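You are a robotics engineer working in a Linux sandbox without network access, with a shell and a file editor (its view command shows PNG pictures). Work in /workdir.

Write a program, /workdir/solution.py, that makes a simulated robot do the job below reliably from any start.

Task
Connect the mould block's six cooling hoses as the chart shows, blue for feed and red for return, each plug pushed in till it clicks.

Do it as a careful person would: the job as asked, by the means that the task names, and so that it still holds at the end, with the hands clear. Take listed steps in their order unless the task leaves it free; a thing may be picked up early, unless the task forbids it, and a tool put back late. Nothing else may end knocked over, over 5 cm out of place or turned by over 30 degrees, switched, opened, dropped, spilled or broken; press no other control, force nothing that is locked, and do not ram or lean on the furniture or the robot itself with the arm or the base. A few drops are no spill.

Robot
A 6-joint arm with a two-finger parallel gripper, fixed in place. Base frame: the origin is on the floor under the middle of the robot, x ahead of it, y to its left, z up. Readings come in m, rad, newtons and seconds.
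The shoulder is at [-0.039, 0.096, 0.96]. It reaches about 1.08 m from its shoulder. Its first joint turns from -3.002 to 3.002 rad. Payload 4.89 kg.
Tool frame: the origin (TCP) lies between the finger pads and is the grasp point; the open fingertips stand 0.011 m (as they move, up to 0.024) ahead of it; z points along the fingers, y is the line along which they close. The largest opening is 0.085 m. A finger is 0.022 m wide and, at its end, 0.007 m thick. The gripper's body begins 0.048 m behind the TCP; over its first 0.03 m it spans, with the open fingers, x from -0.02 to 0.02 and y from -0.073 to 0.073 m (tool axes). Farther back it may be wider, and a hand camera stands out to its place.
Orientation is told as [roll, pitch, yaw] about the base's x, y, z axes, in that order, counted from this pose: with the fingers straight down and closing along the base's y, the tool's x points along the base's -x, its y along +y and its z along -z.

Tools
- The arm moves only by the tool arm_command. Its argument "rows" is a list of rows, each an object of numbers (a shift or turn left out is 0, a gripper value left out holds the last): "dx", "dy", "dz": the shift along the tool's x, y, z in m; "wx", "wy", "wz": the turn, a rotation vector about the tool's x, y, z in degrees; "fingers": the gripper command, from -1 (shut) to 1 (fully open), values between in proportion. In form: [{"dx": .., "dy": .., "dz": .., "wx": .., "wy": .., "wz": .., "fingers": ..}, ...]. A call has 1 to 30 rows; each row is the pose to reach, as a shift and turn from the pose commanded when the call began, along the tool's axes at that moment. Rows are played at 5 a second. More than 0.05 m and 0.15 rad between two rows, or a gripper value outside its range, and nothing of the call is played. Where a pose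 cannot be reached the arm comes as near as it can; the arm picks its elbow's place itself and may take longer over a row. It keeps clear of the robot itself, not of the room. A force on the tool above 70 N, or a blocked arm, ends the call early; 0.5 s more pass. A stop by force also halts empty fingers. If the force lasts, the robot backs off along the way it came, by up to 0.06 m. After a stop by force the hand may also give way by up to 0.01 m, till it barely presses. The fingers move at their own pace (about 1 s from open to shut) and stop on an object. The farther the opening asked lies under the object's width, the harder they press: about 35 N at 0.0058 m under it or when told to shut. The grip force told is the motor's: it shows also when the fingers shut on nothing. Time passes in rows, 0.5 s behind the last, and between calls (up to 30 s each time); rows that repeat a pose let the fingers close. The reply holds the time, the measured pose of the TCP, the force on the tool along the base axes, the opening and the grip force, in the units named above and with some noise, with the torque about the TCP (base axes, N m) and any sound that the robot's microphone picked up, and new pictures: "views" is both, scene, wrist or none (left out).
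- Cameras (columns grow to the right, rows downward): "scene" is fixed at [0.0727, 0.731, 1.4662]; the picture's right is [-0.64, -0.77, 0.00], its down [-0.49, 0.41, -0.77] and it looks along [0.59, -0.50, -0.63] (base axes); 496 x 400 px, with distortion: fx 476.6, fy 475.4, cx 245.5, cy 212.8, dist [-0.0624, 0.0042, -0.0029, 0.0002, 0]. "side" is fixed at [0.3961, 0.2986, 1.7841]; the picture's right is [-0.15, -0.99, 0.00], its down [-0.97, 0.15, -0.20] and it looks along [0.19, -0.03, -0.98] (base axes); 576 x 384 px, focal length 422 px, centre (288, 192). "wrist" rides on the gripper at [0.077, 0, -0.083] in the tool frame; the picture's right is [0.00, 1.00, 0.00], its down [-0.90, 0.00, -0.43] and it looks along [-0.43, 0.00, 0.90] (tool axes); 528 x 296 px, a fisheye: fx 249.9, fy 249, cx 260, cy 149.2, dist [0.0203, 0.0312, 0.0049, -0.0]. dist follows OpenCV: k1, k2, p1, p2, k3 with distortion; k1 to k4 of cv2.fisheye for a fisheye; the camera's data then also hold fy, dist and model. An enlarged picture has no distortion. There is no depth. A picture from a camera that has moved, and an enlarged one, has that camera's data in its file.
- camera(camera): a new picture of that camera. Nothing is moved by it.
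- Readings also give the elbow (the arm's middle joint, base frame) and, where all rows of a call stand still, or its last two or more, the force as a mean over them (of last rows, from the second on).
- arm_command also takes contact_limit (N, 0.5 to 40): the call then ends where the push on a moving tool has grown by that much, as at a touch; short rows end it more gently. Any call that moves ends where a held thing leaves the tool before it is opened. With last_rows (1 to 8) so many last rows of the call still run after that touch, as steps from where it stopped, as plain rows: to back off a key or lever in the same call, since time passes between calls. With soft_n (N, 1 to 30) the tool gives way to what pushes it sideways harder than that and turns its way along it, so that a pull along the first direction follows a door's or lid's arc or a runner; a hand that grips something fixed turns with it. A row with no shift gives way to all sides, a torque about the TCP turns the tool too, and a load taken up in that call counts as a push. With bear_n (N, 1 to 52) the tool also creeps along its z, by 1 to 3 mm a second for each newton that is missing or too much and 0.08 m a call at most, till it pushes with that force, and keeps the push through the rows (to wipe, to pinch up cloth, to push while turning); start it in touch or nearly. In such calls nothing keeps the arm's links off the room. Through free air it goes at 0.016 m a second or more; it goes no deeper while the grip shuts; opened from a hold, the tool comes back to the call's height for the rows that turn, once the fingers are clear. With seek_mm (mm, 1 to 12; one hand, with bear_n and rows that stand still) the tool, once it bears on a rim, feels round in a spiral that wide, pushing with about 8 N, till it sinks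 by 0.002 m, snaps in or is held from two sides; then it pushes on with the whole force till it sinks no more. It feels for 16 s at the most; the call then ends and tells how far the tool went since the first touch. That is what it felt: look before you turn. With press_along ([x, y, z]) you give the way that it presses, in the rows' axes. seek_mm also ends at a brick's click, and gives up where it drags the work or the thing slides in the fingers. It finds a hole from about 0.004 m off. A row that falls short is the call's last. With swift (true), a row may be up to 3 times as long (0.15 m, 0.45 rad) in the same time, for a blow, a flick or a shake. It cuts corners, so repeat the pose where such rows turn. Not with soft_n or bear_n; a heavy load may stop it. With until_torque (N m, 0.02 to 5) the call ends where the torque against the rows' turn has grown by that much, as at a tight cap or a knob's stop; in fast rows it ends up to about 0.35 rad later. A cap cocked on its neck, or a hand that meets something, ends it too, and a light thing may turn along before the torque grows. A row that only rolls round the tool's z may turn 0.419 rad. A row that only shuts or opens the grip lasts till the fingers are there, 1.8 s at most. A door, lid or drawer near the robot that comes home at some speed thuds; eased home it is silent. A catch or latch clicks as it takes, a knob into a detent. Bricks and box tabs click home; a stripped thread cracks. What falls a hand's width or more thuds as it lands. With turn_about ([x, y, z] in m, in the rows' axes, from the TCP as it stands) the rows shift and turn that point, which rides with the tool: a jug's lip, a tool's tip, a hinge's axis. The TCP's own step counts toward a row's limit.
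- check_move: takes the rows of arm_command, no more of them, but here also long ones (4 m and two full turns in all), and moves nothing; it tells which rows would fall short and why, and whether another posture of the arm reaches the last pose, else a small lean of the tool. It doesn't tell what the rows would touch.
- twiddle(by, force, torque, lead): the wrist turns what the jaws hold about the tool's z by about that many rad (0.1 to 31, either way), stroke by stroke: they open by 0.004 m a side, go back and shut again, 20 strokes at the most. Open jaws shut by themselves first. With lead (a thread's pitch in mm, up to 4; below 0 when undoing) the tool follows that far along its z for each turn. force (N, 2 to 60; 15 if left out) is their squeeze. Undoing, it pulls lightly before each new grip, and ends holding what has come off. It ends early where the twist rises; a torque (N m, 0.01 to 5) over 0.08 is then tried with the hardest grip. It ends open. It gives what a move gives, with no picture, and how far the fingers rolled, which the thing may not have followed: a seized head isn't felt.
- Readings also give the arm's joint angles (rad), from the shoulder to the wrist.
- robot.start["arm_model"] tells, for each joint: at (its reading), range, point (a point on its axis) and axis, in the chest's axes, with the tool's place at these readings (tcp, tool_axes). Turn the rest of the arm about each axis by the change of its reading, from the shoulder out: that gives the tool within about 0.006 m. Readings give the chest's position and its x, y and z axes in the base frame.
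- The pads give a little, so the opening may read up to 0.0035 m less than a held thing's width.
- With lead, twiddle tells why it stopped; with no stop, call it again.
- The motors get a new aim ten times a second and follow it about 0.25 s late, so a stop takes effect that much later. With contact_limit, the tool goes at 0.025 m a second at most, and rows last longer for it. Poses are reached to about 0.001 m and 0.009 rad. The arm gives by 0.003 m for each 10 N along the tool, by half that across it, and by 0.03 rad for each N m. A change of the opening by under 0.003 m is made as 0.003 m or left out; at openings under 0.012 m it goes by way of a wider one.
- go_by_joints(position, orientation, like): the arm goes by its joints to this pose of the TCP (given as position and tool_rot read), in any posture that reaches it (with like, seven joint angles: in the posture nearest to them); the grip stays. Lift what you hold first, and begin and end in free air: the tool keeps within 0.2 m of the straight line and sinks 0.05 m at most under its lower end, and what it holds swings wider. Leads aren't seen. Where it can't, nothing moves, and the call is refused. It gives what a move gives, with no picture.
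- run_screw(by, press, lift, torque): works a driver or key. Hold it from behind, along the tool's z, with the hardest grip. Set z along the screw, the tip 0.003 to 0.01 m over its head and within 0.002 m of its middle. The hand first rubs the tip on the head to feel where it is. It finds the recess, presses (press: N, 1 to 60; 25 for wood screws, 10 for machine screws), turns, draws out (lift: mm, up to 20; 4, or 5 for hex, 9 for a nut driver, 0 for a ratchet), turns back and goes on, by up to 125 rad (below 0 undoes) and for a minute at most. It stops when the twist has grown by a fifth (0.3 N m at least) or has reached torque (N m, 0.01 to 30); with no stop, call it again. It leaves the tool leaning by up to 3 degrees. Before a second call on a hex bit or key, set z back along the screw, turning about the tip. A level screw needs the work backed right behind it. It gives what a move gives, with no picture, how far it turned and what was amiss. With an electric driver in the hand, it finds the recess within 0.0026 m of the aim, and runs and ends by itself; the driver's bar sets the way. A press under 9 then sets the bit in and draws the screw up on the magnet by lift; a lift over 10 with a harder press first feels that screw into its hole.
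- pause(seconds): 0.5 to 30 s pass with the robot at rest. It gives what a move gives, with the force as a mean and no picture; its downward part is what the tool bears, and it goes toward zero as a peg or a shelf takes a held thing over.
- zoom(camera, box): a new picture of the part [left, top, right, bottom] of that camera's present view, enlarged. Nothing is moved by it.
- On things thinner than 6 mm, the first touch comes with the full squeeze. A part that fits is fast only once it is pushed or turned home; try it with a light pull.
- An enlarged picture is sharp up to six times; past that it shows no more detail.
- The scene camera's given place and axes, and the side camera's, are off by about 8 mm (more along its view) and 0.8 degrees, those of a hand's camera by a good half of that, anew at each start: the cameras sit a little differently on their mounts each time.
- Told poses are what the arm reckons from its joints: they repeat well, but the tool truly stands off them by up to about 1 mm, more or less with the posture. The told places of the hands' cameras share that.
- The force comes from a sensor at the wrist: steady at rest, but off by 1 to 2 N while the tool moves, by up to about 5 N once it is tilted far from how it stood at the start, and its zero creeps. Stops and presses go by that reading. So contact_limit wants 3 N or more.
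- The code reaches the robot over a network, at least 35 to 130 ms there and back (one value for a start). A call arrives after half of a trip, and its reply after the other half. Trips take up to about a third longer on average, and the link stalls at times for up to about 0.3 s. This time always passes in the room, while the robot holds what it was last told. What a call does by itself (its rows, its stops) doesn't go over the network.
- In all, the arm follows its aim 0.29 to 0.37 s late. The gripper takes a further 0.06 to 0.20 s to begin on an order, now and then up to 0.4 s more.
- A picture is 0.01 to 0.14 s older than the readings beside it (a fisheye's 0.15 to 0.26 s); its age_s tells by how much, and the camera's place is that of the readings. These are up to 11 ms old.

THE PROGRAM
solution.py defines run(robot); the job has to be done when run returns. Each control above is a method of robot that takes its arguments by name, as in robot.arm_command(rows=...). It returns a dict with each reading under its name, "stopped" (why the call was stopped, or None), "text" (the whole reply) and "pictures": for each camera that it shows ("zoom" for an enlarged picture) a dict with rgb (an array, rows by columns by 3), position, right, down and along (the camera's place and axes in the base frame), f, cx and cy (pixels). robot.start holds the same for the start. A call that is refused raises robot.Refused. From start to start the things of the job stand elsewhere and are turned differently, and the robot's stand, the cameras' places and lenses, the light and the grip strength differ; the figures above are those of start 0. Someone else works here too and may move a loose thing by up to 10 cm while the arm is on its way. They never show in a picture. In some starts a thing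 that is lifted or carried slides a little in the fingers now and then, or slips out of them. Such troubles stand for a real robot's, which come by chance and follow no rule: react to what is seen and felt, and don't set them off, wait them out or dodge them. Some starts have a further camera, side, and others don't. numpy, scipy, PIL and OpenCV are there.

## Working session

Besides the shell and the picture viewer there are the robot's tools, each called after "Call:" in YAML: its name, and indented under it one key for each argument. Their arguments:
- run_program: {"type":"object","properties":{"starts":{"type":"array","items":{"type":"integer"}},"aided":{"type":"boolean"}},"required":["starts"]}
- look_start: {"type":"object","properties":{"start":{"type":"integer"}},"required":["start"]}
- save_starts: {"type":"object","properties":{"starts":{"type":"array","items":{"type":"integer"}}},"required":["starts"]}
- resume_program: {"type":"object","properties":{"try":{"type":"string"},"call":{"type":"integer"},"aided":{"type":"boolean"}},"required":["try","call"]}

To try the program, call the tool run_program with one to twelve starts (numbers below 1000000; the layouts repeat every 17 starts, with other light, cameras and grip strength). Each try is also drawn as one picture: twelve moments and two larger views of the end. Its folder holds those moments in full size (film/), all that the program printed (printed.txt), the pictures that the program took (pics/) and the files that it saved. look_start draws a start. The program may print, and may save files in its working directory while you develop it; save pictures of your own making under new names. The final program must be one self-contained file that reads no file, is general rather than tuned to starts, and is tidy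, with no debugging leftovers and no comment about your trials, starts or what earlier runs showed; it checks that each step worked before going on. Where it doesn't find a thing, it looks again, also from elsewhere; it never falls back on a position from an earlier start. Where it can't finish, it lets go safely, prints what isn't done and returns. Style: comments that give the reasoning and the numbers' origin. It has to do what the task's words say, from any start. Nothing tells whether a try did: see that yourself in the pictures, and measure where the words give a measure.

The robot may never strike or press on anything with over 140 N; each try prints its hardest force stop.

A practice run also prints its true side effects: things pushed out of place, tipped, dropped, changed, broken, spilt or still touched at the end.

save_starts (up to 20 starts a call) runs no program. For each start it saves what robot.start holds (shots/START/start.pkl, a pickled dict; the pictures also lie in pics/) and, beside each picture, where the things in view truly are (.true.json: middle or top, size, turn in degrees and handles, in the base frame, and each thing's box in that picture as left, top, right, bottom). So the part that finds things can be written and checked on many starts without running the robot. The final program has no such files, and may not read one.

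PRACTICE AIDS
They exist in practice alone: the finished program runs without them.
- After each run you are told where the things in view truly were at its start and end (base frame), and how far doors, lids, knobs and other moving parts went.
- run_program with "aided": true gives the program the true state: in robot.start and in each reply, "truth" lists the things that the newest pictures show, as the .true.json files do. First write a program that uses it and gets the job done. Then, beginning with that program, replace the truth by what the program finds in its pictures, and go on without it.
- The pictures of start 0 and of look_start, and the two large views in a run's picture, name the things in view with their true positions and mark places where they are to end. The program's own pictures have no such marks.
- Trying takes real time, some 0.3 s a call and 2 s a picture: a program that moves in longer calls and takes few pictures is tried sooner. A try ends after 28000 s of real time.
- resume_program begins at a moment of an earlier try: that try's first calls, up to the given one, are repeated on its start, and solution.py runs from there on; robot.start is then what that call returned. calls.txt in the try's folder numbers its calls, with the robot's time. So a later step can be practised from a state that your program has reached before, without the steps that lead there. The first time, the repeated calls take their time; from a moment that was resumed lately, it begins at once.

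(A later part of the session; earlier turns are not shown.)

View /workdir/view/g.png

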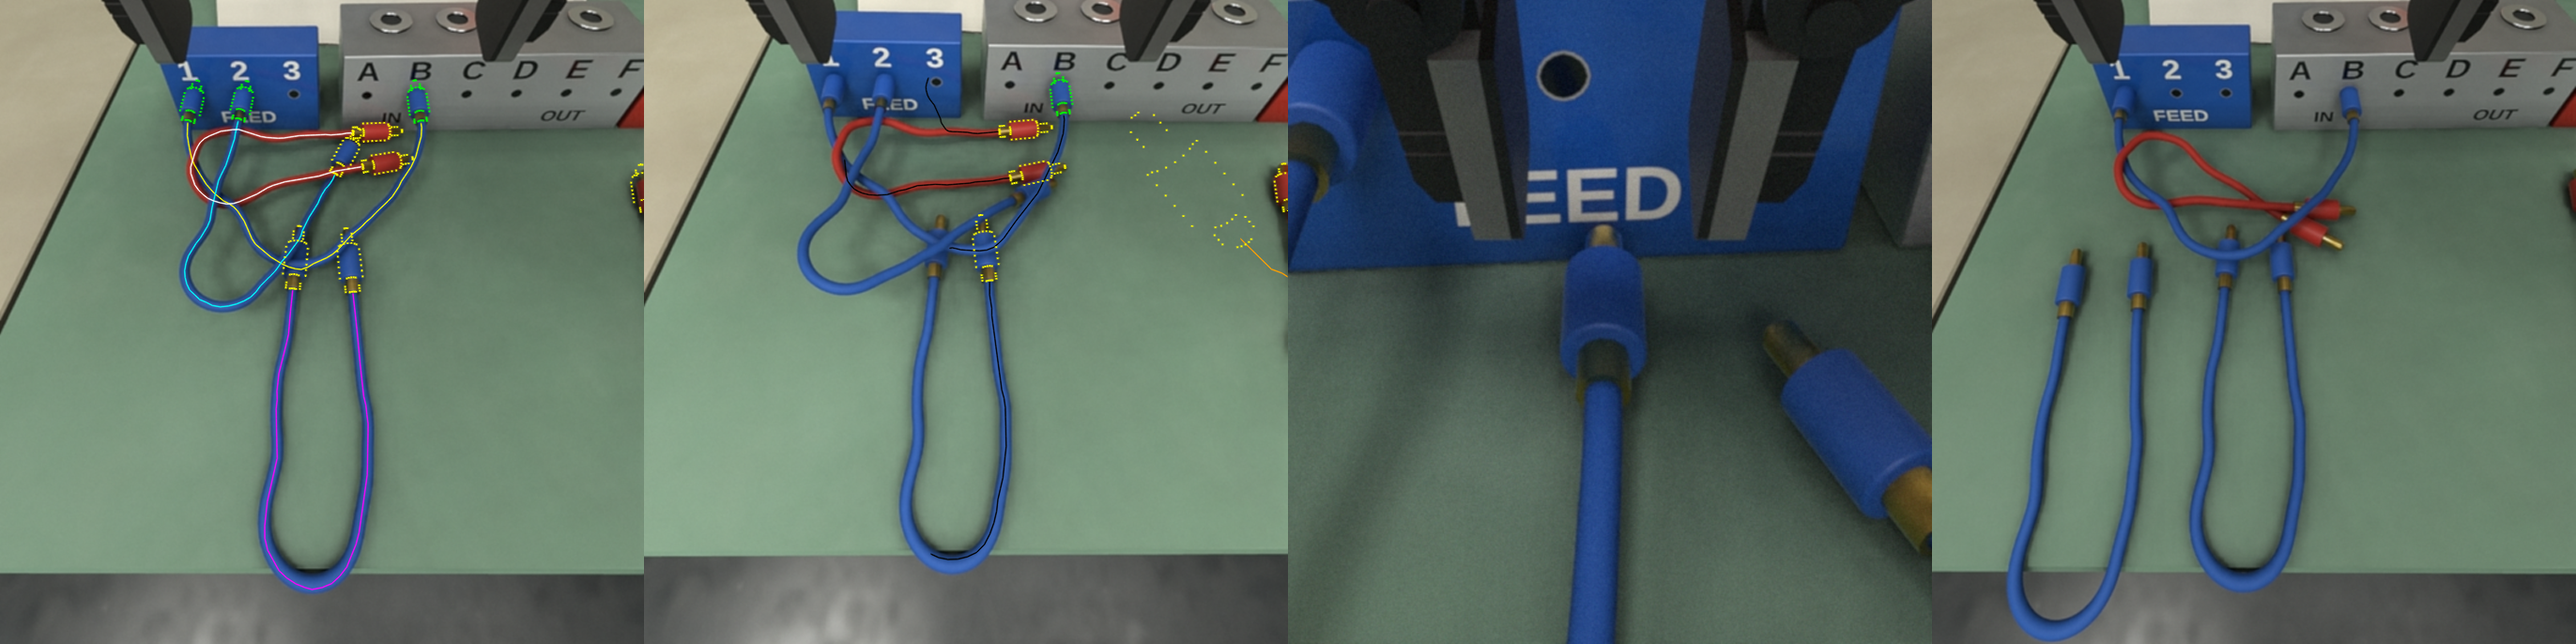

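```bash
cd /workdir; ls; ls src dev runs; wc -l src/*; cat src/a_head.py src/b_arm.py
```

```text
dev
pics
runs
shots
solution.py
src
start0
view
dev:
ba0.py
base0.py
build.py
e1.py
e2.py
e3.py
e4.py
e5.py
e6.py
e7.py
grid.py
lib.py
m1.py
m2.py
patch.py
rec.py
show.py
sum.py
t_chart.py
t_coarse.py
t_held0.py
t_looks.py
t_plugs.py
t_prof.py

runs:
002_start0
003_start0
004_start0
005_start0
006_start0
007_start0
008_start0
009_start0
009_start13
009_start7
010_start0
010_start10
010_start11
010_start13
010_start15
010_start2
010_start3
010_start4
010_start6
010_start7
010_start8
010_start9
011_start0
012_start0
012_start9
013_start0
013_start10
013_start2
013_start7

src:
a_head.py
b_arm.py
c_rig.py
d_hoses.py
e_hand.py
f_fitter.py
g_job.py
  166 src/a_head.py
  129 src/b_arm.py
  249 src/c_rig.py
  303 src/d_hoses.py
  222 src/e_hand.py
  197 src/f_fitter.py
  167 src/g_job.py
 1433 total
import itertools
import math
from collections import Counter, namedtuple

import cv2
import numpy as np
from scipy import ndimage
from scipy.optimize import least_squares, linear_sum_assignment
from scipy.spatial import cKDTree
from scipy.spatial.distance import cdist
from scipy.spatial.transform import Rotation

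# Sizes of the parts (m), measured by triangulation with the hand camera.
PITCH = 0.045                    # between neighbouring sockets of one part
SOCKET_HEIGHT = 0.048            # socket axis over the bench
BORE = 0.009                     # the dark mouth of a socket
PART_HEIGHT = 0.090              # block and manifolds alike
PARTS = {                        # sockets from left to right, colour, half width, depth
    "feed": ("123", "blue", 0.068, 0.045),
    "block": ("ABCDEF", "grey", 0.135, 0.090),
    "return": ("456", "red", 0.068, 0.045),
}
ROW_SPAN = 0.43                  # from the middle of one manifold to that of the other
BENCH_GUESS = 0.74               # an ordinary bench; only the first looks are aimed by it

# A plug, along its axis from the middle of its coloured sleeve (+ toward the brass nose).
SLEEVE_R, SLEEVE_HALF = 0.0084, 0.013
NOSE_R, NOSE_TIP, TIP_R = 0.004, 0.029, 0.0023
FERRULE_R, FERRULE_END = 0.0051, -0.023
HOSE_R, HOSE_LENGTH = 0.0035, 0.332

UP = np.array([0.0, 0.0, 1.0])

Link = namedtuple("Link", "colour left right")   # one hose of the chart and its two sockets


class Failed(Exception):
    """The job can't be carried on."""


def unit(v):
    v = np.asarray(v, float)
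    return v / (np.linalg.norm(v, axis=-1, keepdims=True) + 1e-12)


def level(heading):
    return np.array([math.cos(heading), math.sin(heading), 0.0])


def left_of(direction):
    return unit(np.cross(UP, direction))


def heading_of(direction):
    return math.atan2(direction[1], direction[0])


def wrap(angle):
    return (angle + math.pi) % (2 * math.pi) - math.pi


def disc(radius):
    size = 2 * max(1, int(round(radius))) + 1
    return cv2.getStructuringElement(cv2.MORPH_ELLIPSE, (size, size))


def sample(image, uv, outside=0.0):
    """Bilinear look-up of an image at an array of (column, row) points."""
    grid = np.asarray(uv, np.float32).reshape(-1, uv.shape[-2] if uv.ndim > 1 else 1, 2)
    values = cv2.remap(image, grid, None, cv2.INTER_LINEAR, borderValue=(outside,) * 3)
    return values.reshape(uv.shape[:-1] + image.shape[2:])


def climb(score, start, spread, rounds=8, count=160):
    """Maximise score (rows of parameters to values) by drawing round the best trials so far."""
    random = np.random.default_rng(0)
    mean, shape = np.asarray(start, float), np.diag(np.square(spread))
    for _ in range(rounds):
        trials = np.vstack([mean, random.multivariate_normal(mean, shape, count, method="eigh")])
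        best = trials[np.argsort(-score(trials))[:count // 8]]
        shape = 0.25 * shape + 0.75 * (best - mean).T @ (best - mean) / len(best)
        mean = best.mean(0)
    return mean


# ---------------------------------------------------------------- pictures

class View:
    """A picture with its camera. trim (shift, rotation vector) corrects the camera's mount."""

    def __init__(self, picture, trim=np.zeros(6)):
        self.picture = picture
        self.rgb = np.asarray(picture["rgb"])
        u, _, vt = np.linalg.svd(np.array([picture[k] for k in ("right", "down", "along")], float))
        self.axes = Rotation.from_rotvec(trim[3:]).as_matrix() @ u @ vt
        self.origin = np.asarray(picture["position"], float) - trim[:3] @ self.axes
        self.f = float(picture["f"])
        self.focal = np.array([self.f, picture.get("fy", self.f)], float)
        self.centre = np.array([picture["cx"], picture["cy"]], float)
        self.model = picture.get("model") if picture.get("dist") is not None else None
        self.size = np.array(self.rgb.shape[1::-1])
        self.clear = np.ones(self.rgb.shape[:2], np.float32)     # 0 where the fingers are in the way
        self._tints = {}
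        self._contrast = None

    def project(self, points):
        q = (np.asarray(points) - self.origin) @ self.axes.T
        xy = q[..., :2] / np.maximum(q[..., 2:], 1e-4)
        if self.model:
            k = self.picture["dist"]
            r = np.linalg.norm(xy, axis=-1, keepdims=True) + 1e-9
            if self.model == "fisheye":
                t = np.arctan(r)
                xy = xy / r * t * (1 + k[0] * t**2 + k[1] * t**4 + k[2] * t**6 + k[3] * t**8)
            else:                            # the tangential terms are under a pixel
                xy = xy * (1 + k[0] * r**2 + k[1] * r**4 + k[4] * r**6)
        return xy * self.focal + self.centre

    def rays(self, uv):
        uv = np.asarray(uv, float)
        if self.model:
            lens = np.array([[self.focal[0], 0, self.centre[0]], [0, self.focal[1], self.centre[1]], [0, 0, 1]])
            undo = cv2.fisheye.undistortPoints if self.model == "fisheye" else cv2.undistortPoints
            xy = undo(uv.reshape(-1, 1, 2), lens, np.asarray(self.picture["dist"], float)).reshape(uv.shape)
        else:
            xy = (uv - self.centre) / self.focal
        return unit(np.concatenate([xy, np.ones_like(xy[..., :1])], -1) @ self.axes)

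    def on_plane(self, uv, point, normal=UP):
        d = self.rays(uv)
        return self.origin + d * ((point - self.origin) @ normal / (d @ normal))[..., None]

    def on_level(self, uv, z):
        return self.on_plane(uv, z * UP)

    def pixels_per_metre(self, points):
        return self.f / ((np.asarray(points) - self.origin) @ self.axes[2])

    def shows(self, uv, margin=0):
        return np.all((uv >= margin) & (uv <= self.size - 1 - margin), axis=-1) & (sample(self.clear, uv) > 0.5)

    def flat(self, image, middle, right, down, size, step):
        """An image of this view laid onto a rectangle in space, step metres to the pixel."""
        across, along = (np.arange(-length / 2, length / 2, step) for length in size)
        return sample(image, self.project(middle + across[None, :, None] * right + along[:, None, None] * down))

    def contrast(self):
        """The picture for finding edges: hue counts in full, brightness (shading, shadows) by less."""
        if self._contrast is None:
            r, g, b = np.moveaxis(cv2.GaussianBlur(self.rgb.astype(np.float32), (0, 0), 0.8), 2, 0)
            self._contrast = np.dstack([r - g, b - g, 0.15 * (r + g + b)]) / np.float32(np.percentile(self.rgb, 75))
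        return self._contrast

    def tint(self, colour):
        """How much each pixel has of a colour, 0 to 1, from ratios so that shade doesn't count."""
        if colour not in self._tints:
            rgb = cv2.GaussianBlur(self.rgb.astype(np.float32), (0, 0), 0.7)
            r, g, b = np.moveaxis(rgb / (rgb.sum(2, keepdims=True) + 24), 2, 0)
            if colour == "blue":             # hose 0.25, bench -0.05, black fingers 0
                t = (b - g - 0.02) / 0.18
            elif colour == "red":            # hose 0.45, bench -0.1; brass has much more green than blue
                t = (r - g - 1.2 * np.maximum(g - b - 0.04, 0) - 0.02) / 0.32
            else:                            # brass: red and green both well over blue
                t = (np.minimum(g - b, 0.7 * (r - b)) - 0.03) / 0.10
            self._tints[colour] = np.clip(t, 0, 1).astype(np.float32)
        return self._tints[colour]


# ---------------------------------------------------------------- the arm

FINGERS_DOWN = np.diag([-1.0, 1.0, -1.0])
CAMERA_AT = np.array([0.077, 0.0, -0.083])       # in the tool frame, as told
CAMERA_ALONG = unit([-0.43, 0.0, 0.90])
WIDEST = 0.085

# Parts of the hand camera's picture to enlarge, as shares of its width and height.
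WIDE_BOX = (0.21, 0.0, 0.78, 0.50)               # 75 degrees across, mostly clear of the fingers
FACE_BOX = (0.25, 0.0, 0.74, 0.68)               # 65 degrees across
NEAR_BOX = (0.32, 0.20, 0.66, 0.80)              # a plug just under the fingers
HELD_BOX = (0.37, 0.47, 0.616, 0.91)            # a held plug and the socket ahead of it


def hand(heading, lean=0.0, roll=0.0):
    """Tool axes: camera on the robot's side, finger tips leaning forward by lean."""
    return Rotation.from_euler("ZYX", [heading, -lean, roll]).as_matrix() @ FINGERS_DOWN


def tip_reach(opening):
    """How far the tips stand ahead of the TCP: the told 11 mm open and 24 mm shut, on the linkage's arc."""
    return 0.024 - 0.013 * (opening / WIDEST) ** 2.2


def mask_fingers(view, pose, opening):
    half, tip = opening / 2, tip_reach(opening)
    for side in (-1, 1):
        corners = [(x, side * (half + out), tip - up) for x in (-0.011, 0.011)
                   for out, up in ((0.001, 0), (0.011, 0), (0.001, 0.04), (0.024, 0.045))]
        cv2.fillConvexPoly(view.clear, cv2.convexHull(np.int32(view.project(pose[0] + corners @ pose[1].T))), 0)
    return view


class Arm:
    """Moves in base coordinates. A pose is (TCP position, tool axes as columns)."""

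    def __init__(self, robot):
        self.robot = robot
        self.reading = robot.start
        self.aim = self.pose                 # rows count from the commanded pose, so keep it
        self.trim = np.zeros(6)
        self.jaws_middle = 0.0               # where along the tool's y the camera sees it
        self.sounds = ""
        self.frame = np.array(robot.start["pictures"]["wrist"]["rgb"].shape[1::-1])
        # The arm's lengths, from its model: three parallel joints between a turning base and an offset wrist.
        model = robot.start["arm_model"]
        point, axis, tcp = (np.array(model[k], float) for k in ("point", "axis", "tcp"))
        wrist = point[6] + axis[6] * ((point[5] - point[6]) @ axis[6])
        self.base = np.array(robot.start["chest position"]) + point[0]
        self.span = sum(np.linalg.norm(np.cross(point[j] - point[i], axis[1])) for i, j in ((1, 3), (3, 4)))
        self.offset = (wrist - point[0]) @ axis[1]
        self.knuckle = np.linalg.norm(np.cross(wrist - point[4], axis[1]))
        self.hand_length = np.linalg.norm(tcp - wrist)

    @property
    def pose(self):
        axes = Rotation.from_euler("xyz", self.reading["tool_rot"]).as_matrix() @ FINGERS_DOWN
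        return np.array(self.reading["position"], float), axes

    @property
    def force(self):
        return np.array(self.reading.get("mean force") or self.reading["ft_force"], float)

    @property
    def width(self):
        return self.reading["width"]

    def spare(self, pose):
        """How much further upper arm and forearm could stretch at this pose (m); below 0 it is out of reach."""
        wrist = pose[0] - self.hand_length * pose[1][:, 2] - self.base
        radius = max(np.linalg.norm(wrist[:2]), self.offset + 1e-3)
        across = left_of(level(heading_of(wrist) - math.asin(self.offset / radius)))
        return self.span - np.linalg.norm(wrist - self.offset * across + self.knuckle * unit(np.cross(across, pose[1][:, 2])))

    def rows(self, poses):
        place, axes = self.aim
        keys = ("dx", "dy", "dz", "wx", "wy", "wz")
        return [dict(zip(keys, map(float, np.r_[axes.T @ (p - place), Rotation.from_matrix(axes.T @ a).as_rotvec(True)])))
                for p, a in poses]

    def go(self, *poses, opening=None, stride=0.045, hold=0, **options):
        """Go in straight lines through the poses. True unless the move was cut short."""
        path, (place, axes) = [], self.aim
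        for goal, goal_axes in poses:
            turn = Rotation.from_matrix(axes.T @ goal_axes).as_rotvec()
            # A row may be 0.05 m and 0.15 rad long; slow moves turn slowly too.
            steps = max(1, math.ceil(max(np.linalg.norm(goal - place) / stride,
                                         np.linalg.norm(turn) / min(0.13, 6 * stride))))
            path += [(place + (goal - place) * k / steps, axes @ Rotation.from_rotvec(turn * k / steps).as_matrix())
                     for k in range(1, steps + 1)]
            place, axes = goal, goal_axes
        path += [(place, axes)] * (hold if path else max(hold, 1))
        self.sounds = ""
        while path:
            part, path = path[:30], path[30:]
            rows = self.rows(part)
            if opening is not None:
                rows = [dict(row, fingers=float(np.clip(2 * opening / WIDEST - 1, -1, 1))) for row in rows]
            self.reading = self.robot.arm_command(rows=rows, **options)
            self.sounds += "".join(line for line in self.reading["text"].splitlines() if line.startswith("heard"))
            self.aim = part[-1]
            # Unloaded, the arm ends within 1 mm of its aim; a larger gap means the aim isn't what is kept here.
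            astray = np.linalg.norm(self.pose[0] - self.aim[0]) > 0.0025 and np.linalg.norm(self.force) < 4
            if self.reading["stopped"] or astray or "bear_n" in options:
                self.aim = self.pose
            if self.reading["stopped"]:
                return False
        return True

    def shifted(self, shift):
        return self.aim[0] + shift, self.aim[1]

    def picture(self, box):
        """An enlarged picture from the hand camera. End the move before it with hold rows: pictures lag."""
        box = [int(round(v)) for v in np.array(box) * np.tile(self.frame, 2)]
        view = View(self.robot.zoom(camera="wrist", box=box)["pictures"]["zoom"], self.trim)
        return mask_fingers(view, self.pose, self.width)

    def look(self, target, distance, box, heading, lean, roll=0.0, spin=0.0):
        """Picture target from a distance, leaning more than asked where the arm is too short."""
        for more in np.arange(0, 0.8, 0.05):
            axes = hand(heading, lean + more, roll) @ Rotation.from_rotvec(spin * CAMERA_ALONG).as_matrix()
            pose = target - axes @ (distance * CAMERA_ALONG + CAMERA_AT), axes
            if self.spare(pose) > 0.01:
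                break
        self.go(pose, hold=3, opening=WIDEST)
        return self.picture(box)
```

```bash
cd /workdir; cat src/d_hoses.py
```

```text
# ---------------------------------------------------------------- plugs

def axis_of(heading, dip):
    """The way a plug points; a positive dip has its nose down."""
    return np.stack(np.broadcast_arrays(np.cos(dip) * np.cos(heading), np.cos(dip) * np.sin(heading), -np.sin(dip)), -1)


class Plug:
    def __init__(self, colour, centre, axis, score=1.0):
        self.colour, self.centre, self.axis, self.score = colour, centre, axis, score
        self.socket = None                   # the socket that its nose is in
        self.proud = 0.0                     # the gap there between sleeve and face
        self.mate = None                     # the plug at the hose's other end
        self.hose = self.at(FERRULE_END)[None]           # its hose's middle line, from the ferrule on

    def at(self, along):
        return self.centre + np.multiply.outer(along, self.axis)

    @property
    def heading(self):
        return heading_of(self.axis)

    @property
    def dip(self):
        return -math.asin(self.axis[2])

    def join(self, mate, hose):
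        self.mate, self.hose, mate.mate, mate.hose = mate, hose, self, hose[::-1]

    def balls(self):
        """The plug as a row of balls: (x, y, z, radius)."""
        along = np.array([-0.019, -0.009, -0.003, 0.003, 0.009, 0.018, 0.025])
        return np.c_[self.at(along), [FERRULE_R] + [SLEEVE_R] * 4 + [NOSE_R] * 2]


def ring(alongs, radius, degrees):
    """Points on a plug as (along, sideways, toward the camera); 0 degrees faces the camera."""
    return np.array([(t, radius * math.sin(math.radians(d)), radius * math.cos(math.radians(d)))
                     for t in alongs for d in degrees])


def on_plug(view, centres, axes, points):
    """Where those points are in the picture, for many poses of the plug at once."""
    sideways = unit(np.cross(axes, view.origin - centres))
    frames = np.stack([axes, sideways, np.cross(sideways, axes)], -2)
    return view.project(centres[:, None] + points @ frames)


SLEEVE_SPOTS = ring((-0.01, -0.003, 0.003, 0.01), SLEEVE_R, (-50, 0, 50))
FERRULE_SPOTS = ring((-0.016, -0.0205), FERRULE_R, (-35, 0, 35))
NOSE_SPOTS = ring((0.019, 0.023, 0.027), NOSE_R, (0,))
HOSE_SPOTS = ring((-0.028, -0.032, -0.036), HOSE_R, (0,))


def edges(alongs, radius, degrees, lengthwise=0):
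    """Points of an outline, each with a way across it: outward and, on a rim, along the plug."""
    outward = ring([lengthwise] * len(alongs), 1.0, degrees)
    return np.stack([ring(alongs, radius, degrees), unit(outward)], 1)


def outline(facing):
    """A plug's outline from afar. Of a front rim, the near half shows from behind (1), the far half from ahead (-1)."""
    arc = np.array([-40, -20, 0, 20, 40])
    return np.vstack([edges(np.linspace(-0.011, 0.011, 6), SLEEVE_R, (-90, 90)),
                      edges((-0.0175, -0.0195, -0.0215), FERRULE_R, (-90, 90)),
                      edges((0.019, 0.022, 0.025), NOSE_R, (-90, 90)),
                      edges([-SLEEVE_HALF], FERRULE_R, arc, 9), edges([FERRULE_END], HOSE_R, arc, 9),
                      edges([SLEEVE_HALF - 0.0002], facing * (SLEEVE_R - 0.0002), (-55, *arc, 55), 9),
                      edges([NOSE_TIP], facing * TIP_R, (-30, 0, 30), 9)])


OUTLINES = {facing: outline(facing) for facing in (1, -1)}
SEATED_OUTLINE = OUTLINES[1][OUTLINES[1][:, 0, 0] < 0.012]
# A held plug is seen close up from behind: its flanks lie in the pads' shade, but both back faces show.
ARC, BACK = np.arange(-70, 71, 14), np.r_[-128:-85:8, 88:131:8]
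HELD_OUTLINE = np.vstack([edges([NOSE_TIP], TIP_R, ARC[1:-1], 1), edges((0.023, 0.025), NOSE_R, (-87, 87)),
                          edges([SLEEVE_HALF - 0.0001], SLEEVE_R - 0.0001, ARC, 1),
                          edges([-SLEEVE_HALF], FERRULE_R, ARC, 1), edges([FERRULE_END], HOSE_R, ARC, 1),
                          edges([0.0007 - SLEEVE_HALF], SLEEVE_R, BACK, -0.5),
                          edges((-0.015, -0.018, -0.021), FERRULE_R, (-86, 86))])


def colour_match(views, colour, centres, axes, nose=0.2):
    """0 to 1: how far sleeve, ferrule, nose and hose have their colours where these poses put them."""
    total, seen = 0.0, 0.0
    for view in views:
        def share(tint, spots):
            return sample(view.tint(tint), on_plug(view, centres, axes, spots)).mean(1)
        sleeve, ferrule = share(colour, SLEEVE_SPOTS), share("brass", FERRULE_SPOTS)
        match = sleeve * ((0.75 - nose) * np.sqrt(ferrule) + 0.25 * ferrule * share(colour, HOSE_SPOTS)
                          + nose * share("brass", NOSE_SPOTS))
        shown = view.shows(view.project(centres), 10)
        total, seen = total + match * shown, seen + shown
    return total / np.maximum(seen, min(2, len(views)))


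def edge_match(views, centres, axes, pixels=1.0, shape=None):
    """0 to 1: how far the outlines of these poses lie on edges in the pictures."""
    total = 0.0
    for view in views:
        step = pixels / view.pixels_per_metre(centres[0])
        facing = 1 if axes[0] @ (centres[0] - view.origin) > 0 else -1
        points, across = np.moveaxis(OUTLINES[facing] if shape is None else shape, 1, 0)
        inner, outer = (sample(view.contrast(), on_plug(view, centres, axes, points + k * step * across)) for k in (-1, 1))
        jump = np.linalg.norm(inner - outer, axis=-1)
        total = total + (jump / (jump + 0.25)).mean(1)
    return total / len(views)


def fit_plug(views, plug, floor, spread=0.002, nose=0.2):
    """The plug's pose that best fits the pictures, near a first guess, and not sunk into the floor."""
    def poses(x):
        return x[:, :3], axis_of(x[:, 3], x[:, 4])

    def score(x):
        centres, axes = poses(x)
        lowest = np.minimum(centres[:, 2] - SLEEVE_R - SLEEVE_HALF * abs(axes[:, 2]),
                            centres[:, 2] - NOSE_R + NOSE_TIP * axes[:, 2])
        return (0.3 * colour_match(views, plug.colour, centres, axes, nose) + edge_match(views, centres, axes)
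                - 30 * np.maximum(floor - 0.001 - lowest, 0))

    views = [view for view in views if view.shows(view.project(plug.centre), 10)] or views
    x = climb(score, [*plug.centre, plug.heading, plug.dip], spread * np.array([1, 1, 1.5, 50, 60]), rounds=10)
    centres, axes = poses(x[None])
    return Plug(plug.colour, centres[0], axes[0], colour_match(views, plug.colour, centres, axes, nose)[0])


def brass_spots(rig, views):
    """Points before the rig at which at least two views show brass: ferrules and noses."""
    step, size = 0.0025, (1.1, 0.44)
    middle = rig.middle - (size[1] / 2 - 0.02) * rig.ahead - SOCKET_HEIGHT * UP
    heights = np.arange(0.008, 0.085, 0.005)
    blurred = [cv2.GaussianBlur(view.tint("brass"), (0, 0), 2) for view in views]
    shares = np.array([[view.flat(image, middle + z * UP, rig.left, rig.ahead, size, step) for z in heights]
                       for view, image in zip(views, blurred)])
    volume = shares.mean(0) * (np.sort(shares, 0)[-2] > 0.4)
    z, row, column = np.nonzero((volume > 0) & (volume == ndimage.maximum_filter(volume, (7, 5, 5))))
    spots = (middle + heights[z, None] * UP + (column[:, None] * step - size[0] / 2) * rig.left
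             + (row[:, None] * step - size[1] / 2) * rig.ahead)
    return spots[np.argsort(-volume[z, row, column])[:90]]


def plug_in(rig, views, name):
    """The plug in a socket, or None. It can only be further in or out, or tilted a little about the mouth."""
    def poses(x):
        axes = axis_of(heading_of(rig.inward[name]) + x[:, 1], x[:, 2])
        return rig.sockets[name] - (SLEEVE_HALF + x[:, :1]) * axes, axes

    def score(x):
        return (0.3 * colour_match(views, colour, *poses(x), nose=0) + edge_match(views, *poses(x), shape=SEATED_OUTLINE)
                - 0.5 * (x[:, 1:] ** 2).sum(1))

    views = [view for view in views if view.shows(view.project(rig.sockets[name] - 0.02 * rig.inward[name]), 10)]
    if len(views) < 2:
        return None
    tries = np.array([(proud, 0, dip) for proud in np.arange(0, 0.014, 0.002) for dip in (0, -0.1)])
    matches = {colour: colour_match(views, colour, *poses(tries), nose=0) for colour in ("blue", "red")}
    colour = max(matches, key=lambda c: matches[c].max())
    if matches[colour].max() < 0.35:
        return None
    x = climb(score, tries[matches[colour].argmax()], [0.002, 0.04, 0.04])
    centres, axes = poses(x[None])
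    plug = Plug(colour, centres[0], axes[0], colour_match(views, colour, centres, axes, nose=0)[0])
    plug.socket, plug.proud = name, x[0]
    return plug if plug.score > 0.5 else None


def find_plugs(rig, views):
    """Every plug in the pictures: those in sockets, then those that lie free."""
    plugs = [plug for plug in (plug_in(rig, views, name) for name in rig.sockets) if plug]

    def known(centre, reach):
        return any(np.linalg.norm(centre - plug.centre) < reach for plug in plugs)

    turns = axis_of(*np.mgrid[0:2 * math.pi:0.17, -0.2:1.0:0.2].reshape(2, -1))
    axes, guesses = np.vstack([turns, turns]), []
    for spot in brass_spots(rig, views):
        centres = np.vstack([spot + 0.018 * turns, spot - 0.022 * turns])    # taken as a ferrule, as a nose
        free = (rig.gap(centres) > 0.005) & (centres[:, 2] > rig.bench + 0.004)
        for colour in ("blue", "red"):
            match = colour_match(views, colour, centres, axes) * free
            guesses.append(Plug(colour, centres[match.argmax()], axes[match.argmax()], match.max()))
    for guess in sorted(guesses, key=lambda guess: -guess.score):
        if guess.score > 0.35 and not known(guess.centre, 0.012):
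            plug = fit_plug(views, guess, rig.bench)
            # Both ends are brass, so try it the other way round as well.
            plug = max(plug, fit_plug(views, Plug(plug.colour, plug.centre, -plug.axis), rig.bench, 0.001), key=lambda p: p.score)
            print('  guess', guess.colour, guess.centre, round(guess.score, 2), '->', plug.centre, round(plug.heading, 2), round(plug.dip, 2), round(plug.score, 2), round(edge_match(views, plug.centre[None], plug.axis[None])[0], 2)) if VERBOSE else 0  #D
            if plug.score > 0.45 and not known(plug.centre, 0.014):
                plugs.append(plug)
    return plugs
VERBOSE = False  #D


# ---------------------------------------------------------------- hoses

STEP = 0.005                                 # between the points of a traced hose
HIDDEN = 0.45                                # the credit for a point at which a hose might be, unseen


def hose_map(rig, view, colour):
    """Per pixel, 1 on a hose's middle line, 0 on the bare bench, and no number behind the fingers.

    The middle is one radius from an edge, which also holds where two hoses lie side by side.
    """
    radius = HOSE_R * view.pixels_per_metre(view.on_level(view.size / 2, rig.bench + 0.015))
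    fine = cv2.resize(view.tint(colour), None, fx=3, fy=3, interpolation=cv2.INTER_LINEAR) > 0.5
    depth = cv2.distanceTransform(fine.astype(np.uint8), cv2.DIST_L2, 5)[1::3, 1::3] / 3
    credit = np.maximum(1 - abs(depth - radius) / radius, HIDDEN * np.minimum(depth / radius, 1))
    other = np.maximum(view.tint("red" if colour == "blue" else "blue"), view.tint("brass"))
    credit = np.maximum(credit, HIDDEN * cv2.erode(other, disc(1))).astype(np.float32)
    for part, (_, paint, *_) in PARTS.items():
        if paint == colour:
            cv2.fillConvexPoly(credit, cv2.convexHull(np.int32(view.project(rig.corners(part)))), HIDDEN)
    return np.where(view.clear > 0.5, credit, np.float32(np.nan))


def traces(rig, views, maps, plug, length):
    """The likeliest courses of so much of a plug's hose, and the misfit summed along each."""
    swerves = np.mgrid[-0.3:0.31:0.15, -0.2:0.21:0.2].reshape(2, -1).T      # a hose bends by 17 mm radius at most
    paths, costs = plug.at(FERRULE_END)[None, None], np.zeros((1, 1))
    ways = np.array([[plug.heading + math.pi, -plug.dip]])
    for _ in range(round(length / STEP)):
        tried = (ways[:, None] + swerves).reshape(-1, 2)
        parent = np.repeat(np.arange(len(ways)), len(swerves))
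        points = paths[parent, -1] + STEP * axis_of(*tried.T)
        credits = np.array([sample(image, view.project(points), np.nan) for view, image in zip(views, maps)])
        credit = HIDDEN + np.nansum(credits - HIDDEN, 0) / np.maximum(np.isfinite(credits).sum(0), 2)
        cost = (costs[parent, -1] + 1 - credit + np.tile(swerves**2 @ [1.5, 1.5], len(ways))
                + 200 * np.maximum(rig.bench + HOSE_R - 0.001 - points[:, 2], 0))
        order = np.argsort(cost)[:1500]
        cells = np.floor(np.c_[points[order] / [0.002, 0.002, 0.004], tried[order] / 0.25]).astype(np.int64)
        keep = order[np.sort(np.unique(cells @ 1000 ** np.arange(5), return_index=True)[1])[:350]]
        paths = np.concatenate([paths[parent[keep]], points[keep, None]], 1)
        costs, ways = np.c_[costs[parent[keep]], cost[keep]], tried[keep]
    return paths, costs


def join(first, second):
    """The best whole hose made of two half traces that meet head on: (misfit per point, course)."""
    best = (1.0, None)
    for i, j in ((-1, -1), (-2, -2), (-3, -3), (-4, -4), (-1, -2), (-2, -3), (-3, -4)):
        gaps = cdist(first[0][:, i], second[0][:, j])
        kinks = cdist(first[0][:, i] - first[0][:, i - 1], second[0][:, j - 1] - second[0][:, j]) / STEP
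        count = first[0].shape[1] + second[0].shape[1] + i + j
        misfit = (first[1][:, i, None] + second[1][:, j] + (gaps / 0.003) ** 2 + 3 * kinks**2
                  + ((count * STEP - HOSE_LENGTH) / 0.012) ** 2) / count
        a, b = np.unravel_index(misfit.argmin(), misfit.shape)
        if misfit[a, b] < best[0]:
            best = (misfit[a, b], np.vstack([first[0][a, :i], second[0][b, j::-1]]))
    return best


def pair_up(rig, views, plugs, colour, believed):
    """Trace the hoses of these plugs of one colour. Gives the plugs, each with its mate where that is found.

    Where hoses run side by side the pictures allow two readings; then the pairs of places in believed decide.
    """
    maps = [hose_map(rig, view, colour) for view in views]
    halves = [traces(rig, views, maps, plug, HOSE_LENGTH / 2 + 2 * STEP) for plug in plugs]
    hoses = {pair: join(halves[pair[0]], halves[pair[1]]) for pair in itertools.combinations(range(len(plugs)), 2)}
    hoses = {pair: hose for pair, hose in hoses.items() if hose[0] < 0.55}
    note('  hoses', {k: (round(float(v[0]), 2), len(v[1])) for k, v in hoses.items()}) if VERBOSE else 0  #D

    def known(pair):
        return any(cdist([plugs[k].centre for k in pair], ends).min(0).max() < 0.015 for ends in believed)

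    def worth(pairs):                        # two hoses can't run along one line
        shared = sum((cdist(hoses[a][1], hoses[b][1]).min(1) < HOSE_R).mean() for a, b in itertools.combinations(pairs, 2))
        return sum(0.6 - hoses[pair][0] + 0.15 * known(pair) for pair in pairs) - shared

    choices = [pairs for count in range(4) for pairs in itertools.combinations(hoses, count)
               if len({end for pair in pairs for end in pair}) == 2 * count]
    for plug, (paths, _) in zip(plugs, halves):
        plug.hose = paths[0]
    for a, b in max(choices, key=worth):
        plugs[a].join(plugs[b], hoses[a, b][1])

    # A plug that is half hidden is missed, or fitted the wrong way round, but its hose leads to it.
    for plug in sorted(plugs, key=lambda plug: -plug.score):
        if plug.mate or plug.score < 0.6 or plug not in plugs:
            continue
        paths, costs = traces(rig, views, maps, plug, HOSE_LENGTH - 3 * STEP)
        axes = unit(paths[:, -1] - paths[:, -3])
        centres = paths[:, -1] + (3 * STEP - FERRULE_END) * axes
        misfits = costs[:, -1] / costs.shape[1] - 0.2 * colour_match(views, colour, centres, axes)
        best = misfits.argmin()
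        mate = fit_plug(views, Plug(colour, centres[best], axes[best]), rig.bench, 0.003)
        there = [other for other in plugs if np.linalg.norm(other.centre - mate.centre) < 0.015]
        note('  follow', plug.centre, round(misfits[best], 2), mate.centre, round(mate.score, 2), len(there)) if VERBOSE else 0  #D
        in_view = sum(view.shows(view.project(mate.centre), 10) for view in views) >= 2
        if misfits[best] < 0.4 and in_view and not any(other.mate or other.socket or other is plug for other in there):
            plug.join(mate, np.vstack([paths[best], np.linspace(paths[best, -1], mate.at(FERRULE_END), 4)[1:]]))
            plugs = [other for other in plugs if other not in there] + [mate]
    return plugs


def find_hoses(rig, views, believed):
    plugs = find_plugs(rig, views)
    return [plug for colour in ("blue", "red")
            for plug in pair_up(rig, views, [p for p in plugs if p.colour == colour], colour, believed)]
```

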